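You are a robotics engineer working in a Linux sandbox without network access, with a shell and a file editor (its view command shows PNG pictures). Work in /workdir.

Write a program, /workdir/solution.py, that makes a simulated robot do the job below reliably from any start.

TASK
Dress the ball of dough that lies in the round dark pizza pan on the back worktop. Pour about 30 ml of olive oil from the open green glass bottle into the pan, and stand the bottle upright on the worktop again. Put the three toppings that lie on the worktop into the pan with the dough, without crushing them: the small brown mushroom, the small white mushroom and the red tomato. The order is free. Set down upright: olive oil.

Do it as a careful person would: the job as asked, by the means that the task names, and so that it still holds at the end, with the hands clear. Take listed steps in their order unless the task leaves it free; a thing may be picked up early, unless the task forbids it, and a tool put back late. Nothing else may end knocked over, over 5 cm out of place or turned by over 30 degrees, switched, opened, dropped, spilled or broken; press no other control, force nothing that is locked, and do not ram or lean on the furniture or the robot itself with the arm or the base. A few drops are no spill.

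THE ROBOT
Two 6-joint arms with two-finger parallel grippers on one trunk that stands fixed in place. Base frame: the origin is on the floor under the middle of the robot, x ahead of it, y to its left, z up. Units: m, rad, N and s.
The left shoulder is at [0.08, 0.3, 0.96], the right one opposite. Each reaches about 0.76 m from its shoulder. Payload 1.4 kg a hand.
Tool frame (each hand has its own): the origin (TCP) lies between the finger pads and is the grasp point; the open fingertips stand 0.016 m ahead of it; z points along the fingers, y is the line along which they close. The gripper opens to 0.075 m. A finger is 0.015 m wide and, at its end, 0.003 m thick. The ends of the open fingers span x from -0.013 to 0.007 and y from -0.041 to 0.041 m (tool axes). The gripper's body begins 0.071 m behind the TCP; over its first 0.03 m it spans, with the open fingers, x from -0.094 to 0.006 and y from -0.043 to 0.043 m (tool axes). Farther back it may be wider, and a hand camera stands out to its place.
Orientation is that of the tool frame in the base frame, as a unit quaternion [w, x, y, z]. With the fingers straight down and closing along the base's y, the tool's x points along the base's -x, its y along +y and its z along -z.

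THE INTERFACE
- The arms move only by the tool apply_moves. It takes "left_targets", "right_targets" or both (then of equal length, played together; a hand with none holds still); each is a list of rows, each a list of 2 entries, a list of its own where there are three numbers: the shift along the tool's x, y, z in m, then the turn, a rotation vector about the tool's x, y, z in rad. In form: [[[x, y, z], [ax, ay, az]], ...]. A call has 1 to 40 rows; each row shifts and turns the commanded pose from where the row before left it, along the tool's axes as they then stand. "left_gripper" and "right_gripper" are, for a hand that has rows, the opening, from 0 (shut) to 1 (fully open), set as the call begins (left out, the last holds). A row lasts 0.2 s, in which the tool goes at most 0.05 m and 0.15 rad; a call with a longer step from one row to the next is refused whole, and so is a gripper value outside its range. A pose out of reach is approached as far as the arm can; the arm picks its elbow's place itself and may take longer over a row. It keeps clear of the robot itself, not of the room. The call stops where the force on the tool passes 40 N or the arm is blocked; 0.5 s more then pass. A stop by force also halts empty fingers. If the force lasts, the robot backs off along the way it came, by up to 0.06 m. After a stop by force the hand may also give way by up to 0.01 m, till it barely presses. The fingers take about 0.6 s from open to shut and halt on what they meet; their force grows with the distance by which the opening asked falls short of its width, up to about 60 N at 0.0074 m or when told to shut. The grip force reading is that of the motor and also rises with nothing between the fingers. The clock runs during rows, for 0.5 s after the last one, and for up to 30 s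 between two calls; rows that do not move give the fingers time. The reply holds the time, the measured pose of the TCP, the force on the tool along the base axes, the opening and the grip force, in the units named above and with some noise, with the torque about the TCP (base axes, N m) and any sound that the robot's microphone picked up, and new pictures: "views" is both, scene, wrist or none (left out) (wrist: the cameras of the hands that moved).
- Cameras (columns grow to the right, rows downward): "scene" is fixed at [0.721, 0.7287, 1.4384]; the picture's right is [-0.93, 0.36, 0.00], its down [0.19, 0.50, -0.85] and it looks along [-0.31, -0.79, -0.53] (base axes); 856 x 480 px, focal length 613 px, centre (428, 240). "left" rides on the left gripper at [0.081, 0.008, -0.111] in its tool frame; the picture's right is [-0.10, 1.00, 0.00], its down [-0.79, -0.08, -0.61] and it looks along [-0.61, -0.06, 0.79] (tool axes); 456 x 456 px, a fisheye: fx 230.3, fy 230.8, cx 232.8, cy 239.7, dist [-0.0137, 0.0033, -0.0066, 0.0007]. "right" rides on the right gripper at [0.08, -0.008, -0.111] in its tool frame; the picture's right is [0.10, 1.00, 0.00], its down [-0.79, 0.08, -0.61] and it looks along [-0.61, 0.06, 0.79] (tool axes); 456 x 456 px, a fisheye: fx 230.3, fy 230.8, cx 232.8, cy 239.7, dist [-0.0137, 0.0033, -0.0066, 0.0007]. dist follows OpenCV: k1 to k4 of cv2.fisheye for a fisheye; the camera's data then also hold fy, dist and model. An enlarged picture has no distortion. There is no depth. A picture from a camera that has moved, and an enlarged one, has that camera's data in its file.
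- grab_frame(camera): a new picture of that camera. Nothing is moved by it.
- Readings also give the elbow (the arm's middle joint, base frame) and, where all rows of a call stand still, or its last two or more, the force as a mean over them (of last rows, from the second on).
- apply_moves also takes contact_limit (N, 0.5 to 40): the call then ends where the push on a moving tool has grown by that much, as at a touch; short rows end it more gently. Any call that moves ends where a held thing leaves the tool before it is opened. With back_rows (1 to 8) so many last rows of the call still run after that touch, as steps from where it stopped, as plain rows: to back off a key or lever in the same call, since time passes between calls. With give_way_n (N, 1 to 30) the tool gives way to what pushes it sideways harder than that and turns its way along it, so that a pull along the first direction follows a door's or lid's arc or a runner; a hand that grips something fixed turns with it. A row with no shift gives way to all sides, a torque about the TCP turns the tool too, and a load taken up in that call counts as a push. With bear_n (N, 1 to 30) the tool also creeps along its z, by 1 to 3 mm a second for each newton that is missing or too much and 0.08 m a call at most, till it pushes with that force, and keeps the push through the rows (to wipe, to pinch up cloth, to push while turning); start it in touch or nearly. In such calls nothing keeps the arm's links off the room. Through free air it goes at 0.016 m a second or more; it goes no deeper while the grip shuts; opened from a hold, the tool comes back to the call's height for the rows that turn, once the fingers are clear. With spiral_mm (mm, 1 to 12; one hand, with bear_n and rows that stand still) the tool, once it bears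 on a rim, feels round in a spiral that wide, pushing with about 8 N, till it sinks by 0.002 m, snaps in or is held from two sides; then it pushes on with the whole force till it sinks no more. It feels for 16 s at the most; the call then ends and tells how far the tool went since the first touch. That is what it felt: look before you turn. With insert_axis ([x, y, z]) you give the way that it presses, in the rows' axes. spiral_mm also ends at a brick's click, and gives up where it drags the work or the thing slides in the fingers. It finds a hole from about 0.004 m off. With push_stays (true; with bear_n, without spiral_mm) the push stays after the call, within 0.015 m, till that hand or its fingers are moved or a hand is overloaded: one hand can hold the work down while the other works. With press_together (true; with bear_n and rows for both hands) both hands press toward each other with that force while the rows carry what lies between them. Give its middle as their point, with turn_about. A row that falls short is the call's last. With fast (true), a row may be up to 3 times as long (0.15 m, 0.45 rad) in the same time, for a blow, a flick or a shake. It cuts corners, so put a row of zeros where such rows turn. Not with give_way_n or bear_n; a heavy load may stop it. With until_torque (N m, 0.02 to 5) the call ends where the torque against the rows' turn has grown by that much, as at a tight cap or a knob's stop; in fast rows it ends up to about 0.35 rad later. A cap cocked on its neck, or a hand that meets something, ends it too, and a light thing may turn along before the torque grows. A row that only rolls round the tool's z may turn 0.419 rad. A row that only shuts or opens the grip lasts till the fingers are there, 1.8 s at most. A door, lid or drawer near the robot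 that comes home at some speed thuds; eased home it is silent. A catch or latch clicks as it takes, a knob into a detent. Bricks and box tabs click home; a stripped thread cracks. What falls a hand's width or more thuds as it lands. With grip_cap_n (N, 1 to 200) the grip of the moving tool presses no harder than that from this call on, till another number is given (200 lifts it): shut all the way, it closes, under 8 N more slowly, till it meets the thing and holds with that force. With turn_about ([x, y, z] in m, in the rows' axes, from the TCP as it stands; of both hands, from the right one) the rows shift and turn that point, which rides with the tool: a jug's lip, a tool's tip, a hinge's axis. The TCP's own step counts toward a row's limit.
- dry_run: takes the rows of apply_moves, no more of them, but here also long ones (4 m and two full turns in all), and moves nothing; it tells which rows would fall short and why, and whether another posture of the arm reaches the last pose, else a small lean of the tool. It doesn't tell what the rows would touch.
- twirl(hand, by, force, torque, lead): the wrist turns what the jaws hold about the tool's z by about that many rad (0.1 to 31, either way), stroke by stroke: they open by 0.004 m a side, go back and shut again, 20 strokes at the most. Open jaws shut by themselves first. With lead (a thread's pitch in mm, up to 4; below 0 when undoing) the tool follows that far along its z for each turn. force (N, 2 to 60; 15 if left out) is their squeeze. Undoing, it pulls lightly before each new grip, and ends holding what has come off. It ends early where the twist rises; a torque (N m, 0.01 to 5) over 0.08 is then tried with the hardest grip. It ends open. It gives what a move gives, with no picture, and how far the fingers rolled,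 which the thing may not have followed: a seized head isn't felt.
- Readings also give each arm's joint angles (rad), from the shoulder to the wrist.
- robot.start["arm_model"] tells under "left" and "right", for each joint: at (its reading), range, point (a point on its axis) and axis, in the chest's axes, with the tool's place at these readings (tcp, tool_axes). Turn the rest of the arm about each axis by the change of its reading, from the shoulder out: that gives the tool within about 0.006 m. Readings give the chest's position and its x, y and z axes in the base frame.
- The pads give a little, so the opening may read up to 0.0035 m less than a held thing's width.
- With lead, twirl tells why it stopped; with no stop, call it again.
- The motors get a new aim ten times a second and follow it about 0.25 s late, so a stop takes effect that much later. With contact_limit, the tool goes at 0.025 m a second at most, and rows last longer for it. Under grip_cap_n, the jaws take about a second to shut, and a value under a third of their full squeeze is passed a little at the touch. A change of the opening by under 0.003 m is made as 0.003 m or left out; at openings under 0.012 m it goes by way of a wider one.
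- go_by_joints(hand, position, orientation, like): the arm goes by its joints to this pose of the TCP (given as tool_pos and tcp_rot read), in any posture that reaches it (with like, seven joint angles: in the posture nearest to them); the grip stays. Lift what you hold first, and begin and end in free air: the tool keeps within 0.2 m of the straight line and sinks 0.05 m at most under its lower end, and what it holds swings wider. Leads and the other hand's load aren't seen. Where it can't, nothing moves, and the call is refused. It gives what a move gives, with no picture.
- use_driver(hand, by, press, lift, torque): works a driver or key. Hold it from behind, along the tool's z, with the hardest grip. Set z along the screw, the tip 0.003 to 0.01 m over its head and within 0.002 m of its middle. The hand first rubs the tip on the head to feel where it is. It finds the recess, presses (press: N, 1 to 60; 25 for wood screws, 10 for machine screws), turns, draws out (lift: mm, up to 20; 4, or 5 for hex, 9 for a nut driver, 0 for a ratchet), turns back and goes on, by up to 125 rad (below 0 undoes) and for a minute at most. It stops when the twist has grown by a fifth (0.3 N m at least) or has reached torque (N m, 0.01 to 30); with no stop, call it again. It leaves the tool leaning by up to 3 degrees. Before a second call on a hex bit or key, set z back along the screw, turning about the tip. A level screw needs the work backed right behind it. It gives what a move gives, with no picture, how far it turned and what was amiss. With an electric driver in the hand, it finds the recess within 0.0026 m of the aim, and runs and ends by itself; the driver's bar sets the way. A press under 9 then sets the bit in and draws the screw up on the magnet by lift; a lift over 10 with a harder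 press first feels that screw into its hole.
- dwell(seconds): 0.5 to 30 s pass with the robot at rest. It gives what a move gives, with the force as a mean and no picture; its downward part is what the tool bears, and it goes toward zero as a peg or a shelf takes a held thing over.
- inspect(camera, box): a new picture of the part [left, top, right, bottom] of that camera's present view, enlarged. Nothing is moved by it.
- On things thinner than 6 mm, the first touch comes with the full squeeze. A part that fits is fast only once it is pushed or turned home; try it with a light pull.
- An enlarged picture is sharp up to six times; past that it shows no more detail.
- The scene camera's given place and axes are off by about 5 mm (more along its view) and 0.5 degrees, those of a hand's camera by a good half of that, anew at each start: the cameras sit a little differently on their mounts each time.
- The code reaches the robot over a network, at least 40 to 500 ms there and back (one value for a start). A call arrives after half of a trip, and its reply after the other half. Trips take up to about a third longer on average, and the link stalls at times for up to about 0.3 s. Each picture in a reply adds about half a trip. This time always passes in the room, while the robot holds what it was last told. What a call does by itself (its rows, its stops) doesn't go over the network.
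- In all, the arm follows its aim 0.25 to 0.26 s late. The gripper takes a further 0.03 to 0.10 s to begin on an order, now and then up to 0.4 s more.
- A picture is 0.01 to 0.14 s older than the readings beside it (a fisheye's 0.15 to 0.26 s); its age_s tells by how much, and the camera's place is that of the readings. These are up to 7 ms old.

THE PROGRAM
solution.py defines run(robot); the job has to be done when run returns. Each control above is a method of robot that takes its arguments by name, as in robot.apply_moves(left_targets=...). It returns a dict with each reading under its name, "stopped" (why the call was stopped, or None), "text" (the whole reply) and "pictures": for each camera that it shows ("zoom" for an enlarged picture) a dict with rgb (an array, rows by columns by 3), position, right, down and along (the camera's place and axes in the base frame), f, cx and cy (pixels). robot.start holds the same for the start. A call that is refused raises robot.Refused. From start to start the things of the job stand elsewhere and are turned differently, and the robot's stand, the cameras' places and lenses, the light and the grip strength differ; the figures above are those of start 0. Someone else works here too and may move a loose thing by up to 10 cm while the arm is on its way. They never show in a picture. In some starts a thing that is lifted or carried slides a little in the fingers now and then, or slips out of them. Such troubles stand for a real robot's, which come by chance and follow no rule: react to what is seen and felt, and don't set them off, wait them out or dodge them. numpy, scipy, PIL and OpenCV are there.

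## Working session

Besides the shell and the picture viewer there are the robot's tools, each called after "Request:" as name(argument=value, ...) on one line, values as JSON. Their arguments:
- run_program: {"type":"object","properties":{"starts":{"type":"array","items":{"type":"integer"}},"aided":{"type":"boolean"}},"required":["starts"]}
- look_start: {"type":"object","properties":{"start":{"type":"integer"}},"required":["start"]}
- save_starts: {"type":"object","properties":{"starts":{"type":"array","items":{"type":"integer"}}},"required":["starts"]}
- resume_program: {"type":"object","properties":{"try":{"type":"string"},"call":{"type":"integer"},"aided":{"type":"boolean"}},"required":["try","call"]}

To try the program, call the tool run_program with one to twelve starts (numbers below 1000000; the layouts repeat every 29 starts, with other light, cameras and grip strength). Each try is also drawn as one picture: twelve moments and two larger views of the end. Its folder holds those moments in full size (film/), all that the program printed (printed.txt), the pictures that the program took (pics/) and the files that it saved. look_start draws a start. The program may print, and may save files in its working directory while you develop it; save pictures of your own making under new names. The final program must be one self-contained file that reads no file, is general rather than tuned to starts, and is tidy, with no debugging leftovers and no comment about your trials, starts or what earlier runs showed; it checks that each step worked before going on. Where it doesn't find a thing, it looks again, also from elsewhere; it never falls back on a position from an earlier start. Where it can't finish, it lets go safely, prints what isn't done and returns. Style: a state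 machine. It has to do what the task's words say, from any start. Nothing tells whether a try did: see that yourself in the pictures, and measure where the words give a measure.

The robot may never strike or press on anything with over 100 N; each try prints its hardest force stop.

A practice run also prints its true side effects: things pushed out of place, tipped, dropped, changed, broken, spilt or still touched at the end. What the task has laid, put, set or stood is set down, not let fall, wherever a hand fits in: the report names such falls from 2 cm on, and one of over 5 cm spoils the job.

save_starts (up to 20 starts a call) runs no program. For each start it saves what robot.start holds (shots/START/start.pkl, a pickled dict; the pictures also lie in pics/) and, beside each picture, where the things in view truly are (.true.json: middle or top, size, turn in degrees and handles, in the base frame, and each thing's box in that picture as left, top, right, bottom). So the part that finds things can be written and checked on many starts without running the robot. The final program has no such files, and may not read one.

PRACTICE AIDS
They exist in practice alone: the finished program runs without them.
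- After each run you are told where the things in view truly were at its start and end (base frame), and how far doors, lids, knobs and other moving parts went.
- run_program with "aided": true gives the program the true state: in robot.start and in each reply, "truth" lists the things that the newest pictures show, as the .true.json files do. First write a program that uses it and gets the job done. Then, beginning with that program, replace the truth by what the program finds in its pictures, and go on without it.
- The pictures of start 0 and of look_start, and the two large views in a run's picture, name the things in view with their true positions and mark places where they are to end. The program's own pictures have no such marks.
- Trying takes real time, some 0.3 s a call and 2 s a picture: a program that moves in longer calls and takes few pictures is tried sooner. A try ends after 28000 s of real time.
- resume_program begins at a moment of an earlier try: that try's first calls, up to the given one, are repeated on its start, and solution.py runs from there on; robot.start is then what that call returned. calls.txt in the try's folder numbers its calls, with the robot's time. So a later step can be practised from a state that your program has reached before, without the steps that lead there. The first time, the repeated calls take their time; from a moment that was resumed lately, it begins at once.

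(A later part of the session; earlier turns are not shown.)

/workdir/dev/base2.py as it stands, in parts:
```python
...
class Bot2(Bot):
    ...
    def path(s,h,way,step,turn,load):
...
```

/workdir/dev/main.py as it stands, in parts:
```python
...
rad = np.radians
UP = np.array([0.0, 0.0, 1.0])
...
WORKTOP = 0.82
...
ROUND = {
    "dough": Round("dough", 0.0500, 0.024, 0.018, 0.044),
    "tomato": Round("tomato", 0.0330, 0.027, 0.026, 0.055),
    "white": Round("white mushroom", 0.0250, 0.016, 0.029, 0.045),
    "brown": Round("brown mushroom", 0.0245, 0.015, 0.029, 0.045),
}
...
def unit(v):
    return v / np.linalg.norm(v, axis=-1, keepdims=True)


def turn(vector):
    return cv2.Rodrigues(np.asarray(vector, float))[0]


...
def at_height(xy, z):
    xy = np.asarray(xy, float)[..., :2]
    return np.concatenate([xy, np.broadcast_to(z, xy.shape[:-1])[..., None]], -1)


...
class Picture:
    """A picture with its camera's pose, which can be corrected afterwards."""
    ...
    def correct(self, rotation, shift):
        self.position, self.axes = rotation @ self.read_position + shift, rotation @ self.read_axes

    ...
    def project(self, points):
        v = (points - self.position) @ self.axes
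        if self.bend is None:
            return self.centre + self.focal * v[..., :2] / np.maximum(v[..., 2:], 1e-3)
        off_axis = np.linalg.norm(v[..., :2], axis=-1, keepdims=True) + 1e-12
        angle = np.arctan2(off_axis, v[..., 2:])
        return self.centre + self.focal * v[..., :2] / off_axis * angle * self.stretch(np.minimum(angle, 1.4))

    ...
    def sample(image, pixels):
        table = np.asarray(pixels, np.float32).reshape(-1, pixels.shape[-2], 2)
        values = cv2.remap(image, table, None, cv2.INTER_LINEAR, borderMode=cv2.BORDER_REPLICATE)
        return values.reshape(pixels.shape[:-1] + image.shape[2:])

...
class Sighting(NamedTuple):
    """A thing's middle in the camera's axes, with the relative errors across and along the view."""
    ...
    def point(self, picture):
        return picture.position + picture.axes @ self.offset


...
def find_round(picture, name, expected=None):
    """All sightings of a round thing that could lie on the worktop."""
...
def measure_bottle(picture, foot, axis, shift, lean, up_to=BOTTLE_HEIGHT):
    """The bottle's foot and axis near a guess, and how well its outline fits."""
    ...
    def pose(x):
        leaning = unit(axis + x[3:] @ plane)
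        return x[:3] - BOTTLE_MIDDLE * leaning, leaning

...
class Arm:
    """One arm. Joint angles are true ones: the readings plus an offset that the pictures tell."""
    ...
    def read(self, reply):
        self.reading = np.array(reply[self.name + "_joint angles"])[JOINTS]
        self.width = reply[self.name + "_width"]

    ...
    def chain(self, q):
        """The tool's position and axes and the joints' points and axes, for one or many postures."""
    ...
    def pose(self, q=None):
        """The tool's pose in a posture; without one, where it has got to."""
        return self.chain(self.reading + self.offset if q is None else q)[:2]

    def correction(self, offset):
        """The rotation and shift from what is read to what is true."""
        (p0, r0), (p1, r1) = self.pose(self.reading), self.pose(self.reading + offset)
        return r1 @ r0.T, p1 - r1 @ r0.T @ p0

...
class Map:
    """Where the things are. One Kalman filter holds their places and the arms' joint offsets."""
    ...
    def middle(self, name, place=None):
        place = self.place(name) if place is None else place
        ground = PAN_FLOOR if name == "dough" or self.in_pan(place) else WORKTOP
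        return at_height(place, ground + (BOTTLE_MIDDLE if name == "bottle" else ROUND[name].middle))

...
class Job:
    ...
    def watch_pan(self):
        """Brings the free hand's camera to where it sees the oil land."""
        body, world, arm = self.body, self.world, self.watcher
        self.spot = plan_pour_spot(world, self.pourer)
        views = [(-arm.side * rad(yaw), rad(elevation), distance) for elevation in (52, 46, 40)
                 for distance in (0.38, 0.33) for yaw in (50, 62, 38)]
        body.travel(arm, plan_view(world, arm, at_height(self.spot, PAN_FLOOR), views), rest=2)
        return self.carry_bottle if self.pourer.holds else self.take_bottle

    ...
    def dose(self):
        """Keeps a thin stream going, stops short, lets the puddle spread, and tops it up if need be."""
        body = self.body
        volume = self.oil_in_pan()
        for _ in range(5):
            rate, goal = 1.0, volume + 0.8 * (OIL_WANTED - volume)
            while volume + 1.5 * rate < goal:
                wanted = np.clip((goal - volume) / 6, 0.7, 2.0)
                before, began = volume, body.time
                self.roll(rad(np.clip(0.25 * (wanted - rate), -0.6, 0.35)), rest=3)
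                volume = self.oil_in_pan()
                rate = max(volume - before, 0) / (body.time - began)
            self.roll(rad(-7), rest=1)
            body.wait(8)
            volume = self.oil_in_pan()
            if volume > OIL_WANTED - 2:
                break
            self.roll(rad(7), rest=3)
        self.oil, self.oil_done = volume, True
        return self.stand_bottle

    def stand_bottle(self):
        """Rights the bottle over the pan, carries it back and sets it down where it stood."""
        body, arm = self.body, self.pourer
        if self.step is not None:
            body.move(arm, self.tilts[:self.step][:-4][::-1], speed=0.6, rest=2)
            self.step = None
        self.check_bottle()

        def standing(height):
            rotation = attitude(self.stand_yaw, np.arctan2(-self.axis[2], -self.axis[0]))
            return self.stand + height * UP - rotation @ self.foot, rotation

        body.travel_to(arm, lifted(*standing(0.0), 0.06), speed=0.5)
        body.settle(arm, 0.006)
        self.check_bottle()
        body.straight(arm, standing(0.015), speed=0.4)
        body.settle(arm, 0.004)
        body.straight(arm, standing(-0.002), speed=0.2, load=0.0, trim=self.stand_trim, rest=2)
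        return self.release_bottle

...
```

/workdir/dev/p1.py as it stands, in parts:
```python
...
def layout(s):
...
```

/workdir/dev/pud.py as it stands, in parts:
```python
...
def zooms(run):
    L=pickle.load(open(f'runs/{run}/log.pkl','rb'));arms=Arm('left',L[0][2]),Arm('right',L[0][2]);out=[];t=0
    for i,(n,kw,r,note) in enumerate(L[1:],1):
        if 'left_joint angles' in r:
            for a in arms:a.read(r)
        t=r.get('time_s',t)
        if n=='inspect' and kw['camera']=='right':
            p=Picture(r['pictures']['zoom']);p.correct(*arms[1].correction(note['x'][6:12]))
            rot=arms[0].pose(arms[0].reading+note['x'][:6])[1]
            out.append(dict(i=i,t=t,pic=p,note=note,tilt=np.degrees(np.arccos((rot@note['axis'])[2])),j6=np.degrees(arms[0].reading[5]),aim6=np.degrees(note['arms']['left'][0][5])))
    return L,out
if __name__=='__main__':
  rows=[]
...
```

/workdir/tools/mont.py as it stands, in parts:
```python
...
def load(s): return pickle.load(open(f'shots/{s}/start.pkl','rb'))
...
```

View /workdir/view/a.png

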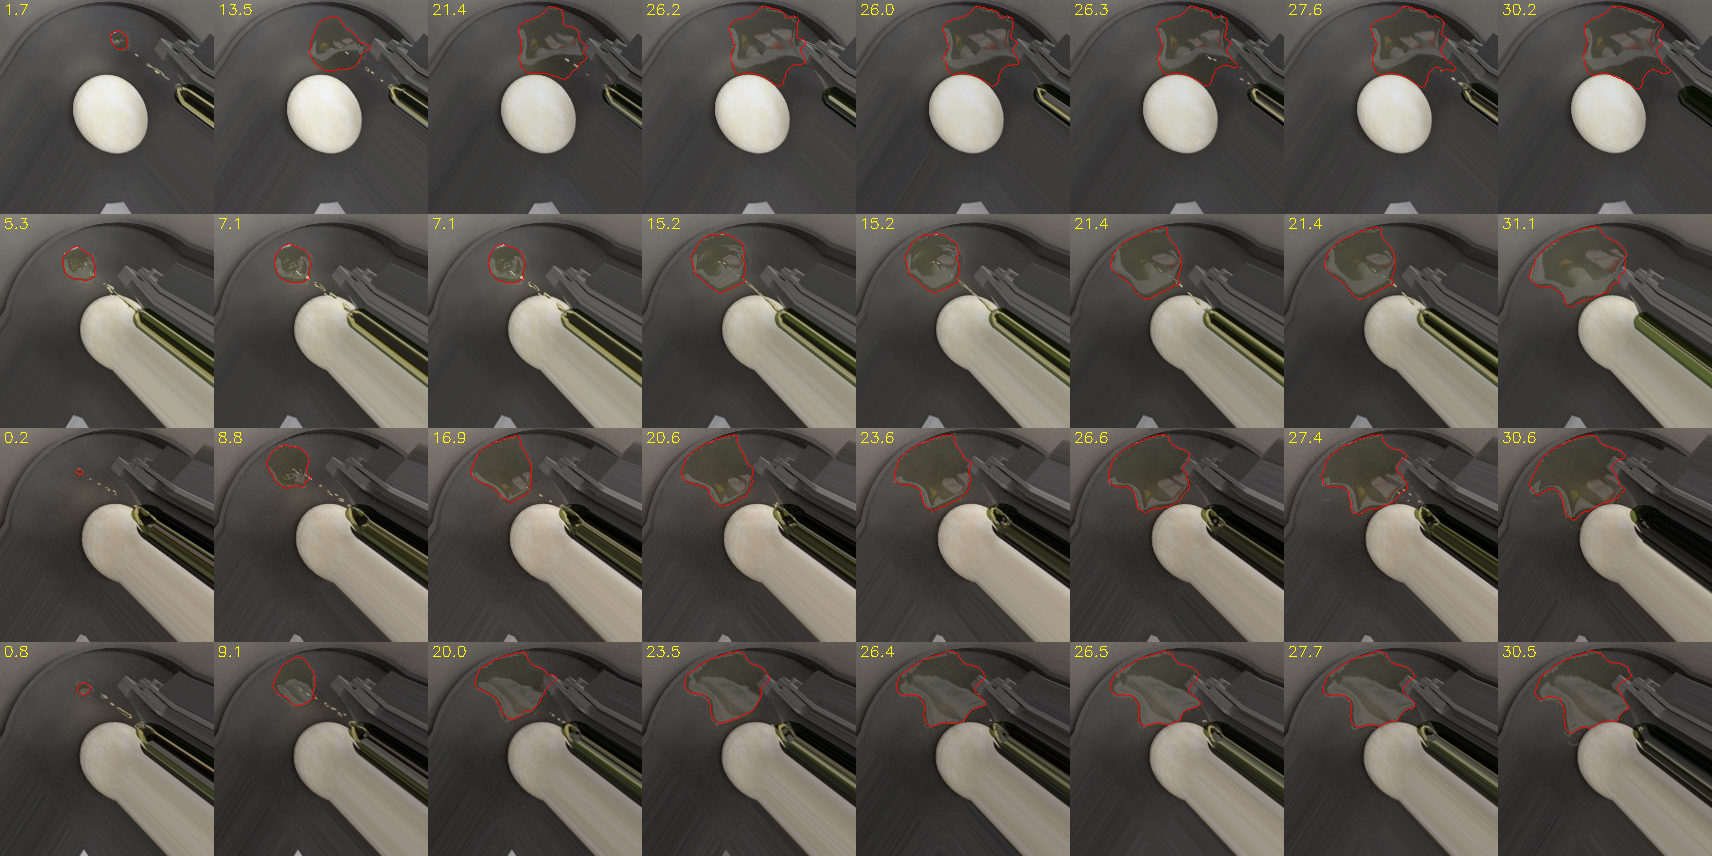

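```bash
cd /workdir; cat > dev/t13.py <<'E'
from pud import *
ims=[];ims2=[]
for run in ('012_start4','012_start10','012_start16'):
    L,Z=zooms(run);ims.append(Z[-1]['pic'].rgb)
    g=[l for l in L if l[0]=='grab_frame' and l[1]['camera']=='right' and l[3]['state']=='carry_bottle'][0]
    ims2.append(g[2]['pictures']['right']['rgb'])
cv2.imwrite('view/a.png',(255*(np.vstack([np.hstack(ims),np.hstack(ims2)])[...,::-1]/255)**.7).astype(np.uint8))
E
python dev/t13.py
```

```text
(no output)
```

View /workdir/view/a.png

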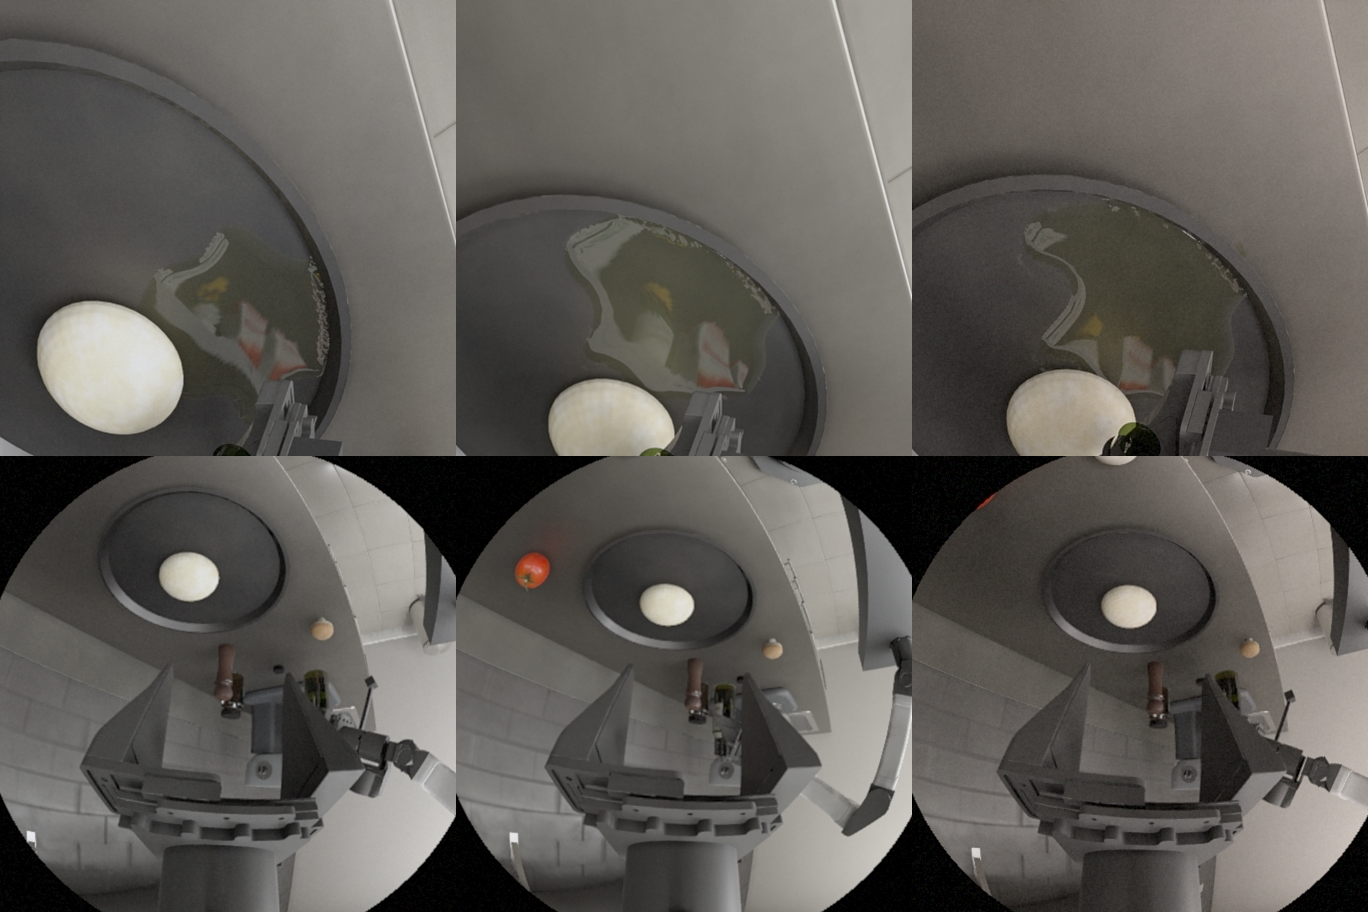

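```bash
cd /workdir; cat > dev/lev.py <<'E'
import sys;sys.path.insert(0,'dev')
from main import *
import pickle
np.set_printoptions(precision=3,suppress=True,linewidth=200)
RES=0.0003
def rect(p,foot,axis,z0=-0.008,z1=0.125,half=0.036):
    v=p.position-foot;e1=unit(v-axis*(v@axis));e2=np.cross(axis,e1)
    y,z=np.meshgrid(np.arange(-half,half,RES),np.arange(z1,z0,-RES))
    d=v@e1;R=0.0305
    # unwrap the near wall
    x=np.sqrt(np.maximum(R*R-y*y,0))
    im=p.sample(p.rgb,p.project(foot+y[...,None]*e2+x[...,None]*e1+z[...,None]*axis))[...,::-1]
    im=np.clip(255*(im/max(np.percentile(im,70)*2.2,60))**.7,0,255).astype(np.uint8).copy()
    for k in range(0,125,5):
        r=int(round((z1-k/1e3)/RES));im[r,:(22 if k%10==0 else 10)]=(0,255,255);im[r,-(22 if k%10==0 else 10):]=(0,255,255)
        if k%10==0:cv2.putText(im,str(k),(0,r-2),0,.38,(0,255,255))
    return im
def views(run):
    L=pickle.load(open(f'runs/{run}/log.pkl','rb'));arms=Arm('left',L[0][2]),Arm('right',L[0][2]);out=[]
    for i,(n,kw,r,note) in enumerate(L[1:-1],1):
        if 'left_joint angles' in r:
            for a in arms:a.read(r)
        if n=='grab_frame' and kw['camera']=='left' and note['state'] in('take_bottle','carry_bottle','stand_bottle','release_bottle'):
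            x=L[i+1][3]['x'];p=Picture(r['pictures']['left']);p.correct(*arms[0].correction(x[:6]))
            pos,rot=arms[0].pose(arms[0].reading+x[:6])
            if note['arms']['left'][4]: f,a,q=measure_bottle(p,pos+rot@note['foot'],rot@note['axis'],.008,.05,up_to=.085)
            else: f,a,q=measure_bottle(p,at_height(x[20:22],WORKTOP),UP,.005,.015)
            out.append((i,note['state'],p,f,a,q))
    return out
if __name__=='__main__':
    rows=[]
    for run in sys.argv[1:]:
        V=views(run);ims=[]
        for i,st,p,f,a,q in V[:2]+V[-5:]:
            im=rect(p,f,a);cv2.putText(im,f'{i} {st[:5]} {q:.2f} t{np.degrees(np.arccos(a[2])):.1f}',(30,12),0,.45,(255,255,255));ims.append(im)
        rows.append(np.hstack(ims))
    cv2.imwrite('view/a.png',np.vstack(rows))
E
python dev/lev.py 012_start4 012_start10
```

```text
(no output)
```

View /workdir/view/a.png

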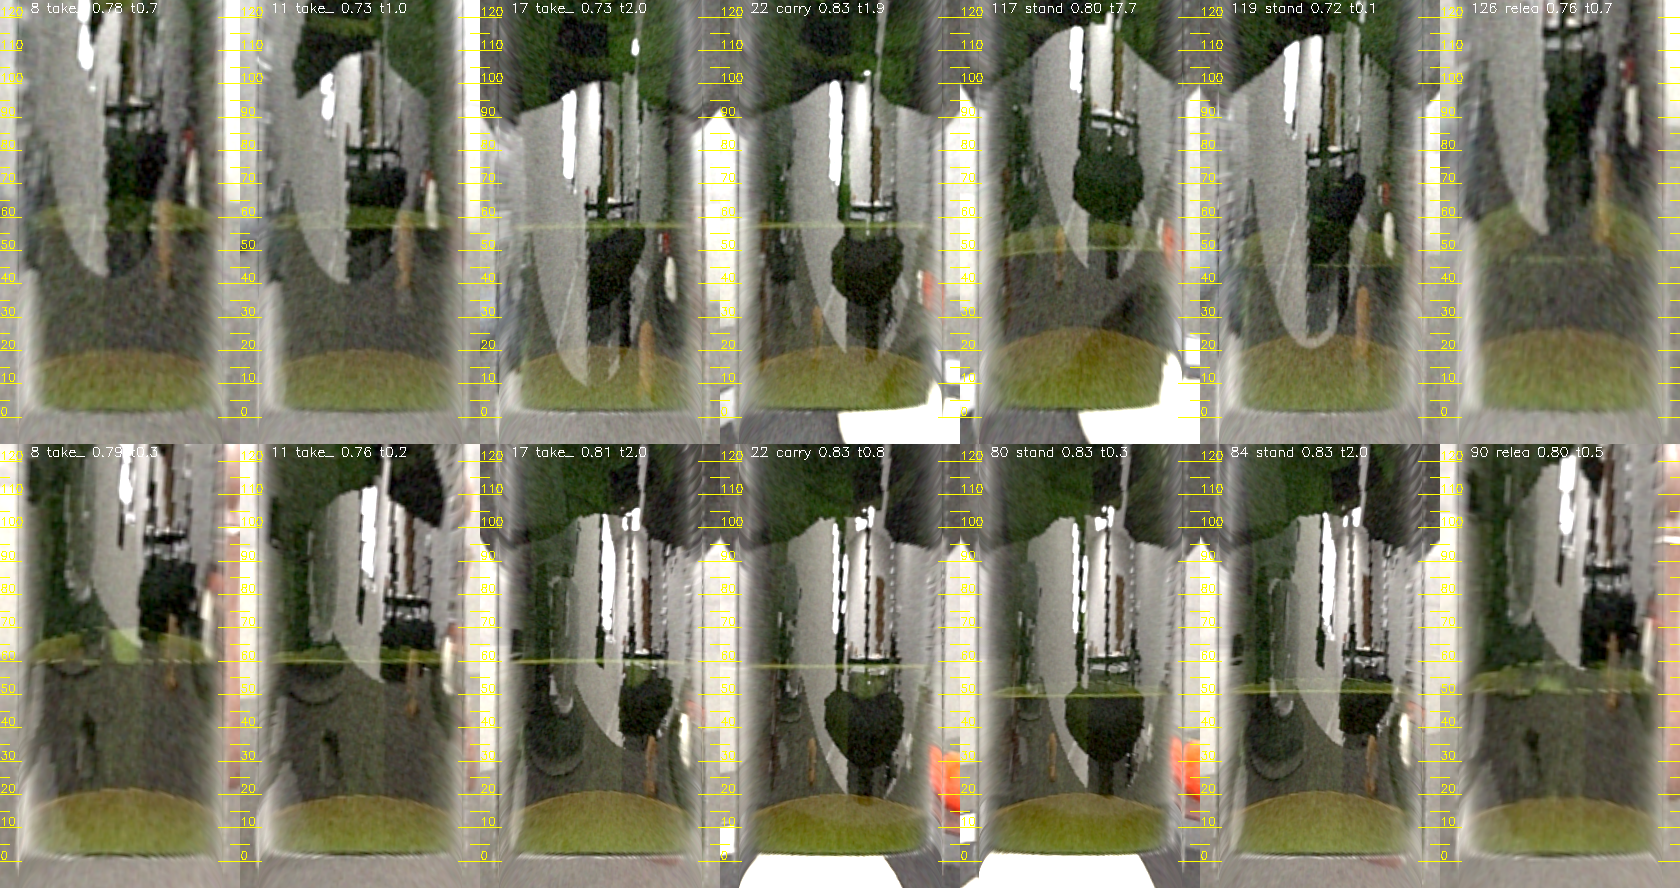

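```bash
cd /workdir; python dev/lev.py 012_start16 012_start26
```

```text
(no output)
```

View /workdir/view/a.png

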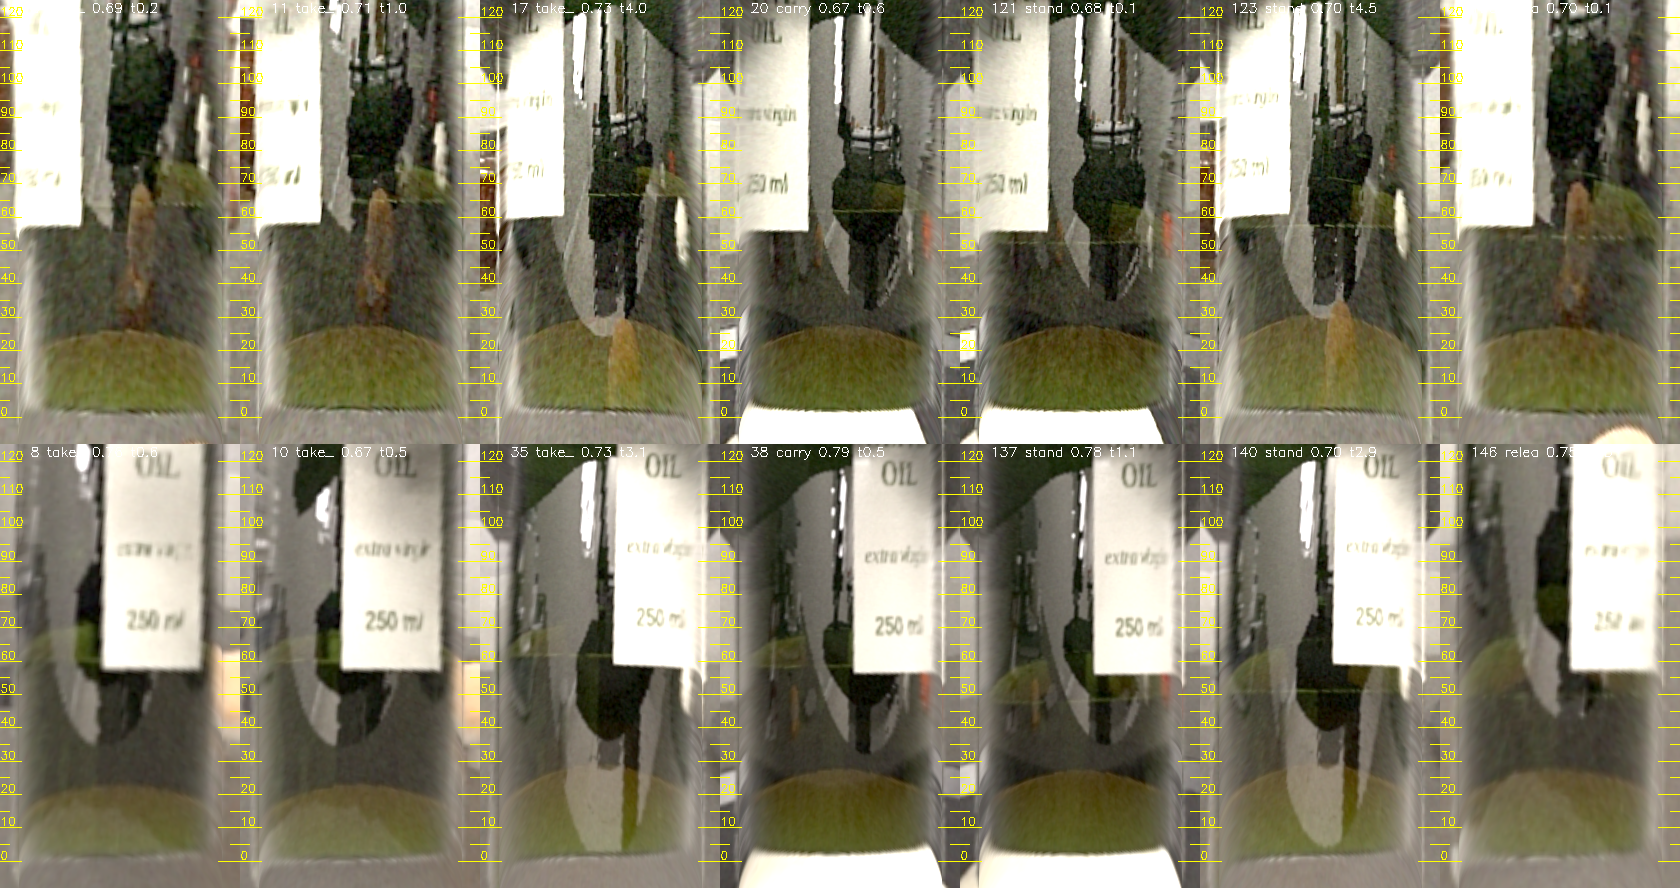

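```bash
cd /workdir; cat > dev/tr.py <<'E'
import sys;sys.path.insert(0,'dev')
from main import *
import pickle
np.set_printoptions(precision=1,suppress=True,linewidth=200)
def trace(run,states=('take_topping','place_topping','recover'),lo=0,hi=9999):
    L=pickle.load(open(f'runs/{run}/log.pkl','rb'));arms=Arm('left',L[0][2]),Arm('right',L[0][2]);w=Map(arms);A=dict(zip(('left','right'),arms))
    for i,(n,kw,r,note) in enumerate(L[1:],1):
        if 'left_joint angles' in r:
            for a in arms:a.read(r)
        if note['state'] not in states or not lo<=i<=hi: continue
        nx=L[min(i+1,len(L)-1)][3];w.state=nx['x'];w.pan=nx['pan'];tg=note['target']
        h=kw.get('camera') or ('left' if 'left_targets' in kw else 'right')
        if h not in A: continue
        a=A[h];pos,rot=a.pose(a.reading+w.state[w.slot[h]]);s=f"{i} {note['state'][:5]} {tg} {n[:4]} {h[0]} w{a.width*1e3:.1f} tcp{pos*1e3}"
        if n=='apply_moves':
            if h+'_gripper' in kw: s+=f" grip {kw[h+'_gripper']*75:.0f} F{r[h+'_gripper_force']}"
            if r['stopped']: s+=r['stopped']
            elif h+'_gripper' not in kw: continue
        else:
            est=pos+rot@nx['held'] if nx['arms'][h][4] else w.middle(tg)
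            T=[t for t in r.get('truth',[]) if t['name']==('tomato' if tg=='tomato' else 'mushroom')]
            if T:
                t=min(T,key=lambda t:np.linalg.norm(t['centre']-est));s+=f" true{np.array(t['centre'])*1e3} tilt{t.get('tilt')} z{t.get('foot_top_z')} est-true{(est-t['centre'])*1e3}"
            if nx['arms'][h][4]: s+=f" held{nx['held']*1e3} meas{nx['measured']*1e3 if nx['measured'] is not None and len(nx['measured'])==3 and np.ndim(nx['measured'][0])==0 else None}"
            s+=f" off{np.degrees(w.state[w.slot[h]])}" if not nx['arms'][h][4] else ''
        print(s)
if __name__=='__main__':
    trace(sys.argv[1],lo=int(sys.argv[2]) if len(sys.argv)>2 else 0,hi=int(sys.argv[3]) if len(sys.argv)>3 else 9999)
E
python dev/tr.py 012_start16
```

```text
134 take_ white grab r w75.1 tcp[ 368.3 -202.4  931.8] true[ 400. -186.  842.] tilt0 z[0.82, 0.864] est-true[-11.4  -1.4   7. ] off[-1.2  3.1 -0.1  2.7 -0.1  2.2]
137 take_ white grab r w75.1 tcp[ 363.8 -195.5  887.1] true[ 400. -186.  842.] tilt0 z[0.82, 0.864] est-true[-15.7  -2.6   7. ] off[-1.3  3.1 -0.6  3.8 -0.1  2.4]
140 take_ white grab r w75.1 tcp[ 336.7 -205.   925.5] true[ 400. -186.  842.] tilt0 z[0.82, 0.864] est-true[-18.2  -4.7   7. ] off[-1.5  2.8 -0.2  4.3 -0.2  2.4]
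143 take_ white grab r w75.1 tcp[ 359.  -198.9  888.1] true[ 400. -186.  842.] tilt0 z[0.82, 0.864] est-true[-20.2  -5.4   7. ] off[-1.5  2.7 -0.4  4.7 -0.2  2.5]
145 take_ white grab r w75.1 tcp[ 376.4 -193.4  849.4] true[ 400. -186.  842.] tilt0 z[0.82, 0.864] est-true[-23.1  -6.5   7. ] off[-1.6  2.2 -0.4  5.4 -0.2  2.6]
146 take_ white appl r w45.9 tcp[ 376.8 -192.9  849.3] grip 0 F6.2
148 take_ white grab r w45.9 tcp[ 365.  -197.7  895. ] true[ 389. -192.  886.] tilt1 z[0.864, 0.909] est-true[-23.8  -5.6   8.7] held[-0.   0.   0.4] meas[ 1.4 -1.5  0.3]
150 place white grab r w45.9 tcp[609.9 -37.8 897.3] true[622. -36. 891.] tilt5 z[0.867, 0.916] est-true[-5.9  1.2  1.4] held[-2.6  0.   8.1] meas[-2.6  1.8  8.1]
153 place white grab r w45.9 tcp[622.9 -34.7 875.1] true[643. -26. 889.] tilt9 z[0.862, 0.916] est-true[-13.7  -5.7 -18.6] held[-2.6  0.   8.1] meas[-2.2  0.5  9.1]
156 place white appl r w59.8 tcp[624.2 -35.  856.6] grip 60 F0.1
158 place white appl r w74.8 tcp[578.8 -56.5 918.2] grip 75 F0.1
159 place white grab r w74.8 tcp[584.  -53.6 926.2] true[651. -23. 846.] tilt0 z[0.824, 0.868] est-true[-32.2 -16.7   9. ] off[-0.9  3.4 -1.9  6.1 -0.2  2. ]
161 take_ tomato grab r w74.8 tcp[ 496.  -298.1  921.7] true[ 554. -295.  846.] tilt0 z[0.82, 0.871] est-true[-15.   -8.1   0. ] off[-1.   3.1 -2.   5.9 -0.9  0.9]
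165 take_ tomato grab r w74.8 tcp[ 514.1 -303.5  885.3] true[ 554. -295.  846.] tilt0 z[0.82, 0.871] est-true[-17.7  -8.8   0. ] off[-1.1  2.7 -1.9  6.2 -0.9  1.1]
167 take_ tomato grab r w74.8 tcp[ 533.3 -305.2  848.4] true[ 554. -295.  846.] tilt0 z[0.82, 0.871] est-true[-20.2  -9.8   0. ] off[-1.1  2.2 -1.7  6.7 -0.7  1.1]
168 take_ tomato appl r w62.6 tcp[ 536.4 -306.1  849.1] grip 0 F3.0
170 take_ tomato grab r w61.9 tcp[ 524.9 -306.5  887.5] true[ 542. -297.  881.] tilt1 z[0.855, 0.908] est-true[-19.7  -9.5   3.5] held[3.8 0.  1.3] meas[ 5.8 -0.1  3.2]
172 place tomato grab r w61.9 tcp[498.9 -33.9 907.9] true[513. -29. 906.] tilt1 z[0.88, 0.933] est-true[-15.8  -7.   -1.1] held[3.8 0.  1.3] meas[6.2 1.  4.5]
175 place tomato grab r w61.9 tcp[504.5 -21.9 869.5] true[518. -16. 867.] tilt1 z[0.841, 0.894] est-true[-15.1  -8.   -0.6] held[3.8 0.  1.3] meas[7.2 1.6 3. ]
177 place tomato appl r w75.1 tcp[505.1 -19.6 854.5] grip 75 F0.2
179 place tomato appl r w75.1 tcp[481.1 -48.  916.7] grip 75 F0.0
180 place tomato grab r w75.1 tcp[482.6 -46.1 916.9] true[518. -14. 850.] tilt0 z[0.824, 0.875] est-true[-16.2 -12.3   2. ] off[-1.6  2.  -1.4  6.7 -0.5  1.7]
183 take_ brown grab l w74.8 tcp[352.8 292.8 926.9] true[407. 300. 842.] tilt0 z[0.82, 0.864] est-true[-5.8 -9.7  7. ] off[ 0.  -0.4 -0.3 -0.5 -2.5  0.2]
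186 take_ brown grab l w74.8 tcp[377.  291.3 886.6] true[407. 300. 842.] tilt0 z[0.82, 0.864] est-true[ -6.  -10.1   7. ] off[-0.1 -0.3 -0.3 -0.6 -2.5  0.2]
188 take_ brown grab l w74.8 tcp[401.2 290.  850. ] true[407. 300. 842.] tilt0 z[0.82, 0.864] est-true[ -6.2 -10.    7. ] off[-0.2 -0.3 -0.3 -0.6 -2.5  0.3]
189 take_ brown appl l w45.6 tcp[400.8 289.7 849.1] grip 0 F8.2
191 take_ brown grab l w45.6 tcp[389.9 289.9 895.4] true[397. 297. 888.] tilt3 z[0.864, 0.911] est-true[-7.2 -7.1  7.3] held[0.1 0.  0. ] measNone
193 place brown grab l w45.2 tcp[539.3 143.9 914.8] true[551. 152. 906.] tilt6 z[0.881, 0.932] est-true[-11.8  -8.1   8.7] held[0.1 0.  0. ] measNone
196 place brown grab l w45.2 tcp[547.6 148.8 870.6] true[558. 157. 862.] tilt6 z[0.836, 0.887] est-true[-10.4  -8.2   8.5] held[0.1 0.  0. ] measNone
198 place brown appl l w59.2 tcp[546.7 149.2 854.5] grip 59 F0.0
200 place brown appl l w75.1 tcp[509.2 160.8 913.4] grip 75 F0.1
201 place brown grab l w75.1 tcp[509.5 160.8 913.2] true[558. 160. 846.] tilt0 z[0.824, 0.868] est-true[-10.5 -12.5   9. ] off[ 0.6 -0.3 -0.2 -0.7 -2.4  0.5]
```

```bash
cd /workdir; cat > dev/data.py <<'E'
import sys;sys.path.insert(0,'dev')
from main import *
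import pickle,os
np.set_printoptions(precision=2,suppress=True,linewidth=200)
def truths(r,prev):
    """name -> middle of the widest part (true), following identities by nearness"""
    out={}
    for t in r.get('truth',[]):
        n={'dough ball':'dough','tomato':'tomato','mushroom':'m','olive oil bottle':'bottle','pizza pan':'pan'}.get(t['name'])
        if n is None: continue
        c=np.array(t['centre'])
        if n=='m': n=min(('white','brown'),key=lambda k:np.linalg.norm(prev[k][:2]-c[:2]))
        out[n]=c
    return out
def frames(run):
    """hand pictures with the truth"""
    from p1 import layout
    L=pickle.load(open(f'runs/{run}/log.pkl','rb'));arms=Arm('left',L[0][2]),Arm('right',L[0][2]);A=dict(zip(('left','right'),arms))
    T={k:np.r_[v,.846] for k,v in layout(int(run.split('start')[1])%29).items()};out=[];last={h:np.zeros(6) for h in A};before={h:A[h].reading for h in A}
    for i,(n,kw,r,note) in enumerate(L[1:-1],1):
        if 'left_joint angles' in r:
            for a in arms:
                a.read(r);d=a.reading-before[a.name];last[a.name]=np.where(abs(d)>.003,np.sign(d),last[a.name]);before[a.name]=a.reading
        if n=='grab_frame':
            h=kw['camera'];holds={k:v[4] for k,v in note['arms'].items()}
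            for k,v in holds.items():
                if v in('white','brown'):T[v]=A[k].pose()[0]
            t=truths(r,T);T.update(t)
            if h in A: out.append(dict(i=i,h=h,data=r['pictures'][h],q=A[h].reading,dir=last[h],T=dict(T),fresh=set(t),holds=holds[h],note=note,x=L[i+1][3]['x'],state=note['state'],width=A[h].width))
    return L[0][2],out
def sightings(run):
    st,F=frames(run)
    for f in F:
        p=Picture(f['data']);a=Arm(f['h'],st);a.reading=f['q'];p.correct(*a.correction(f['x'][:6] if f['h']=='left' else f['x'][6:12]));f['S']={}
        for n in ROUND:
            if n not in f['fresh']: continue
            v=f['T'][n]-p.position;S=[s for s in find_round(p,n,f['T'][n]) if np.linalg.norm(s.point(p)-f['T'][n])<.04+.15*np.linalg.norm(v)]
            if S: f['S'][n]=tuple(max(S,key=lambda s:s.quality))
        f['pos'],f['axes']=p.read_position,p.read_axes;del f['data']
    return {k:v for k,v in st.items() if k!='pictures'},F
if __name__=='__main__':
    os.makedirs('cache',exist_ok=True)
    for run in sys.argv[1:]:
        pickle.dump(sightings(run),open(f'cache/{run}.pkl','wb'))
E
python dev/data.py 012_start4 012_start10 012_start16 012_start26
cat > dev/em.py <<'E'
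from data import *
import glob
D=[pickle.load(open(f,'rb')) for f in sorted(glob.glob('cache/*.pkl'))]
DZ={'dough':0.0,'tomato':0.0,'white':0.007,'brown':0.007}
def torque(a,q,load):
    p,r,pts,ax=a.chain(q);m=[((pts[1]+pts[2])/2,1.0,2),((pts[2]+pts[3])/2,1.0,3),(pts[4],0.5,4),(p+r@[-.03,0,-.14],0.8,6),(p,load,6)]
    return np.array([sum(-9.8*w*np.cross(c-pts[j],UP)@ax[j] for c,w,n in m if j<n) for j in range(6)])
def obs(st,F,h):
    a=Arm(h,st);O=[]
    for f in F:
        if f['h']!=h: continue
        for n,s in f['S'].items():
            s=Sighting(*s)
            if s.quality>.72 and f['holds']!=n: O.append((f,n,s,torque(a,f['q'],.45*(f['holds']=='bottle'))))
    return a,O
def resid(a,O,x,dz=DZ):
    q=np.array([f['q'] for f,*_ in O]);tau=np.array([o[3] for o in O]);dr=np.array([o[0]['dir'] for o in O])
    dq=x[:6]+x[12:18]*tau+x[18:24]*dr+x[24:30]*np.tanh(tau/.15)
    (p0,r0),(p1,r1)=a.pose(q),a.pose(q+dq);R=r1@r0.transpose(0,2,1);out=[]
    M=turn(x[9:12])
    for k,(f,n,s,_) in enumerate(O):
        ax=R[k]@f['axes'];pos=R[k]@(f['pos']-p0[k])+p1[k]+ax@x[6:9];v=(f['T'][n]+dz[n]*UP-pos)@(ax@M)
        d=np.linalg.norm(v);w=unit(s.offset);e1=unit(np.cross(w,UP@ax));e2=np.cross(w,e1)
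        out.append((v@e1/d,v@e2/d,np.log(np.linalg.norm(s.offset)/d),d))
    return np.array(out)
def fit(a,O,sig):
    W=np.array([[np.hypot(s.across,.0007/np.linalg.norm(s.offset))]*2+[s.along] for _,_,s,_ in O]);on=sig>0
    def full(y): x=np.zeros(30);x[on]=y*sig[on];return x
    r=least_squares(lambda y:np.r_[(resid(a,O,full(y))[:,:3]/W).ravel(),y],np.zeros(on.sum()),loss='soft_l1')
    return full(r.x),resid(a,O,full(r.x)),r.cost
Z=np.zeros(6);J=rad([2,2,2,4,4,4]);C=np.r_[[.003]*3,[rad(.4)]*3];K=rad([.1,.3,.3,2,2,2]);B=rad([.4]*6)
M={'J':np.r_[J,Z,Z,Z,Z],'JC':np.r_[J,C,Z,Z,Z],'JCK':np.r_[J,C,K,Z,Z],'JCB':np.r_[J,C,Z,B,Z],'JCG':np.r_[J,C,Z,Z,B],'all':np.r_[J,C,K,B,B]}
if __name__=='__main__':
  for st,F in D:
    for h in('left','right'):
        a,O=obs(st,F,h);s=f'{h} n{len(O)} '
        for k,sig in M.items():
            x,R,c=fit(a,O,sig);s+=f'| {k} {c:.0f} {np.degrees(np.sqrt((R[:,:2]**2).mean())):.2f} '
        print(s);print('    J',np.degrees(x[:6]),'C',x[6:9]*1e3,np.degrees(x[9:12]),'K',np.degrees(x[12:18]),'B',np.degrees(x[18:24]),'G',np.degrees(x[24:]))
E
python dev/em.py
```

```text
left n30 | J 18 0.34 | JC 15 0.27 | JCK 14 0.25 | JCB 13 0.25 | JCG 15 0.27 | all 11 0.23 
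    J [-0.41  1.41 -1.2   2.79  0.88 -0.35] C [-1.08  0.8   2.61] [-0.19  0.23  0.26] K [ 0.    0.04 -0.02  0.5   0.45  0.16] B [-0.13 -0.07  0.05  0.07 -0.05 -0.2 ] G [-0.    0.05 -0.04  0.02  0.08  0.04]
right n29 | J 34 0.48 | JC 27 0.36 | JCK 27 0.36 | JCB 16 0.25 | JCG 27 0.36 | all 16 0.25 
    J [ 0.15 -0.04 -0.46  0.3   1.02 -0.39] C [ 0.66  0.88 -2.43] [ 0.24 -0.   -0.04] K [0.   0.01 0.03 0.67 0.29 0.01] B [-0.21 -0.03  0.02  0.03 -0.11  0.03] G [-0.   -0.   -0.02  0.    0.08  0.  ]
left n24 | J 17 0.42 | JC 13 0.32 | JCK 11 0.29 | JCB 10 0.28 | JCG 13 0.32 | all 8 0.24 
    J [-0.02 -0.47 -0.63 -1.32 -1.01  1.2 ] C [ 5.09 -0.48  0.86] [ 0.05  0.02 -0.13] K [-0.    0.04  0.06  0.33  0.07 -0.04] B [-0.1  -0.01  0.01  0.04  0.04 -0.09] G [-0.   -0.02 -0.02 -0.01  0.02 -0.01]
right n31 | J 139 1.48 | JC 96 1.39 | JCK 93 1.39 | JCB 88 1.35 | JCG 96 1.39 | all 80 1.33 
    J [-0.6   7.43 -5.55  4.24 -0.26  0.75] C [-8.02  0.07 -0.29] [0.46 0.27 1.78] K [-0.   -0.35  0.22  1.75  0.05  0.03] B [-0.25 -0.05 -0.09  0.14 -0.23  0.19] G [ 0.    0.08 -0.08  0.03  0.01  0.01]
left n28 | J 28 0.57 | JC 19 0.31 | JCK 14 0.26 | JCB 15 0.28 | JCG 19 0.31 | all 11 0.25 
    J [ 1.36 -2.03  0.25 -3.14  0.98  0.1 ] C [-2.49  2.92 -0.47] [-0.47  0.09  0.17] K [-0.    0.12  0.18 -0.64 -0.2  -0.05] B [-0.11 -0.02 -0.03 -0.05  0.01 -0.11] G [-0.   -0.06  0.01 -0.03 -0.05 -0.01]
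right n28 | J 33 0.63 | JC 30 0.53 | JCK 30 0.52 | JCB 24 0.48 | JCG 30 0.53 | all 24 0.48 
    J [-0.26  0.41 -0.69  0.7  -1.04 -0.22] C [-2.22  0.3  -0.23] [0.45 0.12 0.19] K [-0.   -0.04  0.09  0.16  0.1  -0.03] B [-0.17  0.05  0.07  0.08 -0.06 -0.07] G [ 0.    0.02 -0.03  0.01  0.03 -0.01]
left n18 | J 13 0.34 | JC 12 0.33 | JCK 10 0.37 | JCB 9 0.29 | JCG 12 0.33 | all 7 0.34 
    J [-0.41 -0.02 -0.74 -0.53 -1.19 -3.62] C [-0.57  0.49  2.76] [0.01 0.   0.07] K [0.   0.03 0.04 0.55 0.2  0.09] B [-0.08  0.07 -0.02  0.02 -0.06 -0.05] G [ 0.   -0.   -0.03 -0.01  0.05  0.03]
right n31 | J 62 0.84 | JC 49 0.59 | JCK 47 0.58 | JCB 35 0.41 | JCG 49 0.59 | all 34 0.37 
    J [-1.34  1.31 -2.39 -0.79 -0.61  3.46] C [ 6.36  0.74 -5.09] [3.2  0.67 0.18] K [-0.   -0.03  0.16  1.64  0.42 -0.  ] B [-0.21 -0.07  0.   -0.08 -0.09  0.52] G [-0.    0.04 -0.06 -0.01  0.11 -0.  ]
```

```bash
cd /workdir; cat > dev/t13.py <<'E'
from em import *
A=[]
for di,(st,F) in enumerate(D):
    for h in('left','right'):
        a,O=obs(st,F,h);x,R,c=fit(a,O,M['JCB'])
        for (f,n,s,_),r in zip(O,R):
            el=np.degrees(np.arcsin(-unit(f['axes']@s.offset)[2]));A.append((list(ROUND).index(n),*r,el,s.quality))
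            if np.hypot(r[0],r[1])>rad(.9) or abs(r[2])>.08: print(di,h,f['i'],f['state'],n,np.degrees(r[:2]),f'dl {r[2]:.3f} d {r[3]:.2f} q {s.quality:.2f} el {el:.0f}')
A=np.array(A)
for k,n in enumerate(ROUND):
    for lo,hi in((0,.17),(.17,.25),(.25,.4),(.4,.6),(.6,1)):
        B=A[(A[:,0]==k)&(A[:,4]>lo)&(A[:,4]<=hi)]
        if len(B): print(n,lo,hi,len(B),'dl%% %.1f±%.1f'%(np.median(B[:,3])*100,B[:,3].std()*100),'v mm %.1f±%.1f'%(np.median(B[:,2]*B[:,4])*1e3,(B[:,2]*B[:,4]).std()*1e3),'el %.0f'%B[:,5].mean())
E
python dev/t13.py
```

```text
0 left 8 take_bottle tomato [0.04 0.12] dl 0.106 d 0.72 q 0.75 el 6
0 left 22 carry_bottle tomato [0.16 0.49] dl 0.146 d 0.42 q 0.75 el 12
0 left 80 stand_bottle tomato [-0.12  0.32] dl 0.125 d 0.42 q 0.79 el 11
0 left 156 place_topping dough [-0.37 -0.83] dl -0.008 d 0.30 q 0.79 el 24
0 right 4 survey brown [0.01 0.4 ] dl 0.133 d 0.68 q 0.77 el 28
0 right 18 carry_bottle brown [0.03 0.89] dl 0.129 d 0.56 q 0.77 el 29
1 left 193 place_topping dough [ 0.15 -1.22] dl -0.021 d 0.24 q 0.98 el 34
1 right 4 survey brown [0.13 0.17] dl 0.157 d 0.74 q 0.79 el 26
1 right 18 carry_bottle brown [-0.4   0.27] dl 0.142 d 0.56 q 0.77 el 27
1 right 145 take_topping tomato [-0.34  0.49] dl 0.083 d 0.29 q 0.83 el 4
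1 right 150 place_topping dough [-3.49  6.73] dl -0.036 d 0.20 q 0.92 el 24
1 right 153 place_topping dough [-0.92 -0.72] dl 0.001 d 0.17 q 1.00 el 27
1 right 161 take_topping tomato [-2.41 -0.36] dl -0.049 d 0.22 q 0.94 el 30
1 right 165 take_topping tomato [-3.55 -1.27] dl -0.053 d 0.18 q 0.96 el 25
1 right 167 take_topping tomato [-4.71 -2.08] dl -0.061 d 0.15 q 0.88 el 17
1 right 167 take_topping white [-0.32  0.94] dl 0.197 d 0.38 q 0.73 el 4
1 right 175 place_topping white [0.96 0.27] dl -0.036 d 0.23 q 0.77 el 10
1 right 204 survey brown [0.04 0.04] dl -0.088 d 0.69 q 0.92 el 26
2 left 194 take_topping brown [ 1.44 -0.22] dl -0.065 d 0.23 q 0.77 el 30
2 left 197 take_topping white [0.02 0.12] dl 0.142 d 0.49 q 0.81 el 9
2 left 204 place_topping dough [-0.37 -0.9 ] dl -0.001 d 0.25 q 0.81 el 30
2 right 22 survey brown [ 0.01 -0.05] dl -0.086 d 0.71 q 0.88 el 29
2 right 36 carry_bottle brown [-0.03  0.78] dl 0.148 d 0.62 q 0.77 el 26
2 right 163 place_topping dough [ 0.57 -1.92] dl 0.017 d 0.13 q 0.73 el 46
2 right 170 place_topping dough [ 0.11 -1.26] dl 0.006 d 0.18 q 1.00 el 49
2 right 178 take_topping tomato [-0.83 -0.64] dl -0.026 d 0.14 q 0.90 el 21
2 right 178 take_topping white [-0.11  0.35] dl 0.089 d 0.35 q 0.73 el 7
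2 right 181 take_topping white [-0.28  0.78] dl 0.134 d 0.37 q 0.75 el 14
2 right 191 place_topping tomato [1.22 1.09] dl -0.013 d 0.20 q 0.90 el 33
2 right 215 survey brown [-0.05 -0.11] dl -0.094 d 0.59 q 0.94 el 34
3 left 117 stand_bottle dough [ 0.02 -0.93] dl -0.031 d 0.23 q 0.77 el 31
3 left 185 place_topping white [-0.44  0.34] dl 0.116 d 0.32 q 0.75 el 19
3 right 4 survey brown [0.15 0.16] dl 0.122 d 0.73 q 0.79 el 28
3 right 145 place_topping dough [-0.01 -1.34] dl -0.027 d 0.17 q 0.88 el 25
3 right 166 place_topping dough [ 0.75 -1.57] dl -0.046 d 0.14 q 0.75 el 27
3 right 171 place_topping tomato [-0.14  1.46] dl -0.034 d 0.20 q 0.88 el 27
3 right 196 survey brown [-0.05 -0.11] dl -0.082 d 0.72 q 0.88 el 28
dough 0 0.17 4 dl% -2.1±2.3 v mm -3.9±1.9 el 33
dough 0.17 0.25 10 dl% -1.8±1.3 v mm -3.1±7.9 el 32
dough 0.25 0.4 7 dl% -0.8±1.4 v mm -2.8±0.9 el 24
dough 0.4 0.6 28 dl% -0.0±2.7 v mm -1.2±1.4 el 25
tomato 0 0.17 6 dl% -2.9±1.7 v mm -1.1±1.7 el 25
tomato 0.17 0.25 18 dl% -2.7±1.8 v mm 0.2±2.0 el 28
tomato 0.25 0.4 21 dl% -1.8±2.6 v mm 0.6±1.2 el 18
tomato 0.4 0.6 28 dl% -0.8±5.0 v mm 1.0±2.0 el 26
tomato 0.6 1 12 dl% 2.5±4.3 v mm -0.2±0.9 el 18
white 0 0.17 5 dl% -4.3±1.3 v mm -0.8±0.4 el 20
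white 0.17 0.25 17 dl% -4.3±1.3 v mm 0.0±0.5 el 30
white 0.25 0.4 15 dl% 2.6±6.5 v mm 1.3±1.8 el 23
white 0.4 0.6 5 dl% -2.5±7.0 v mm 0.2±0.7 el 29
white 0.6 1 9 dl% -0.6±1.5 v mm -0.1±0.6 el 31
brown 0 0.17 3 dl% -4.2±1.5 v mm -1.3±0.7 el 29
brown 0.17 0.25 10 dl% -4.8±1.1 v mm 0.2±0.7 el 33
brown 0.4 0.6 13 dl% -3.6±6.9 v mm 0.0±2.7 el 40
brown 0.6 1 8 dl% 6.1±10.6 v mm 1.8±3.0 el 27
```

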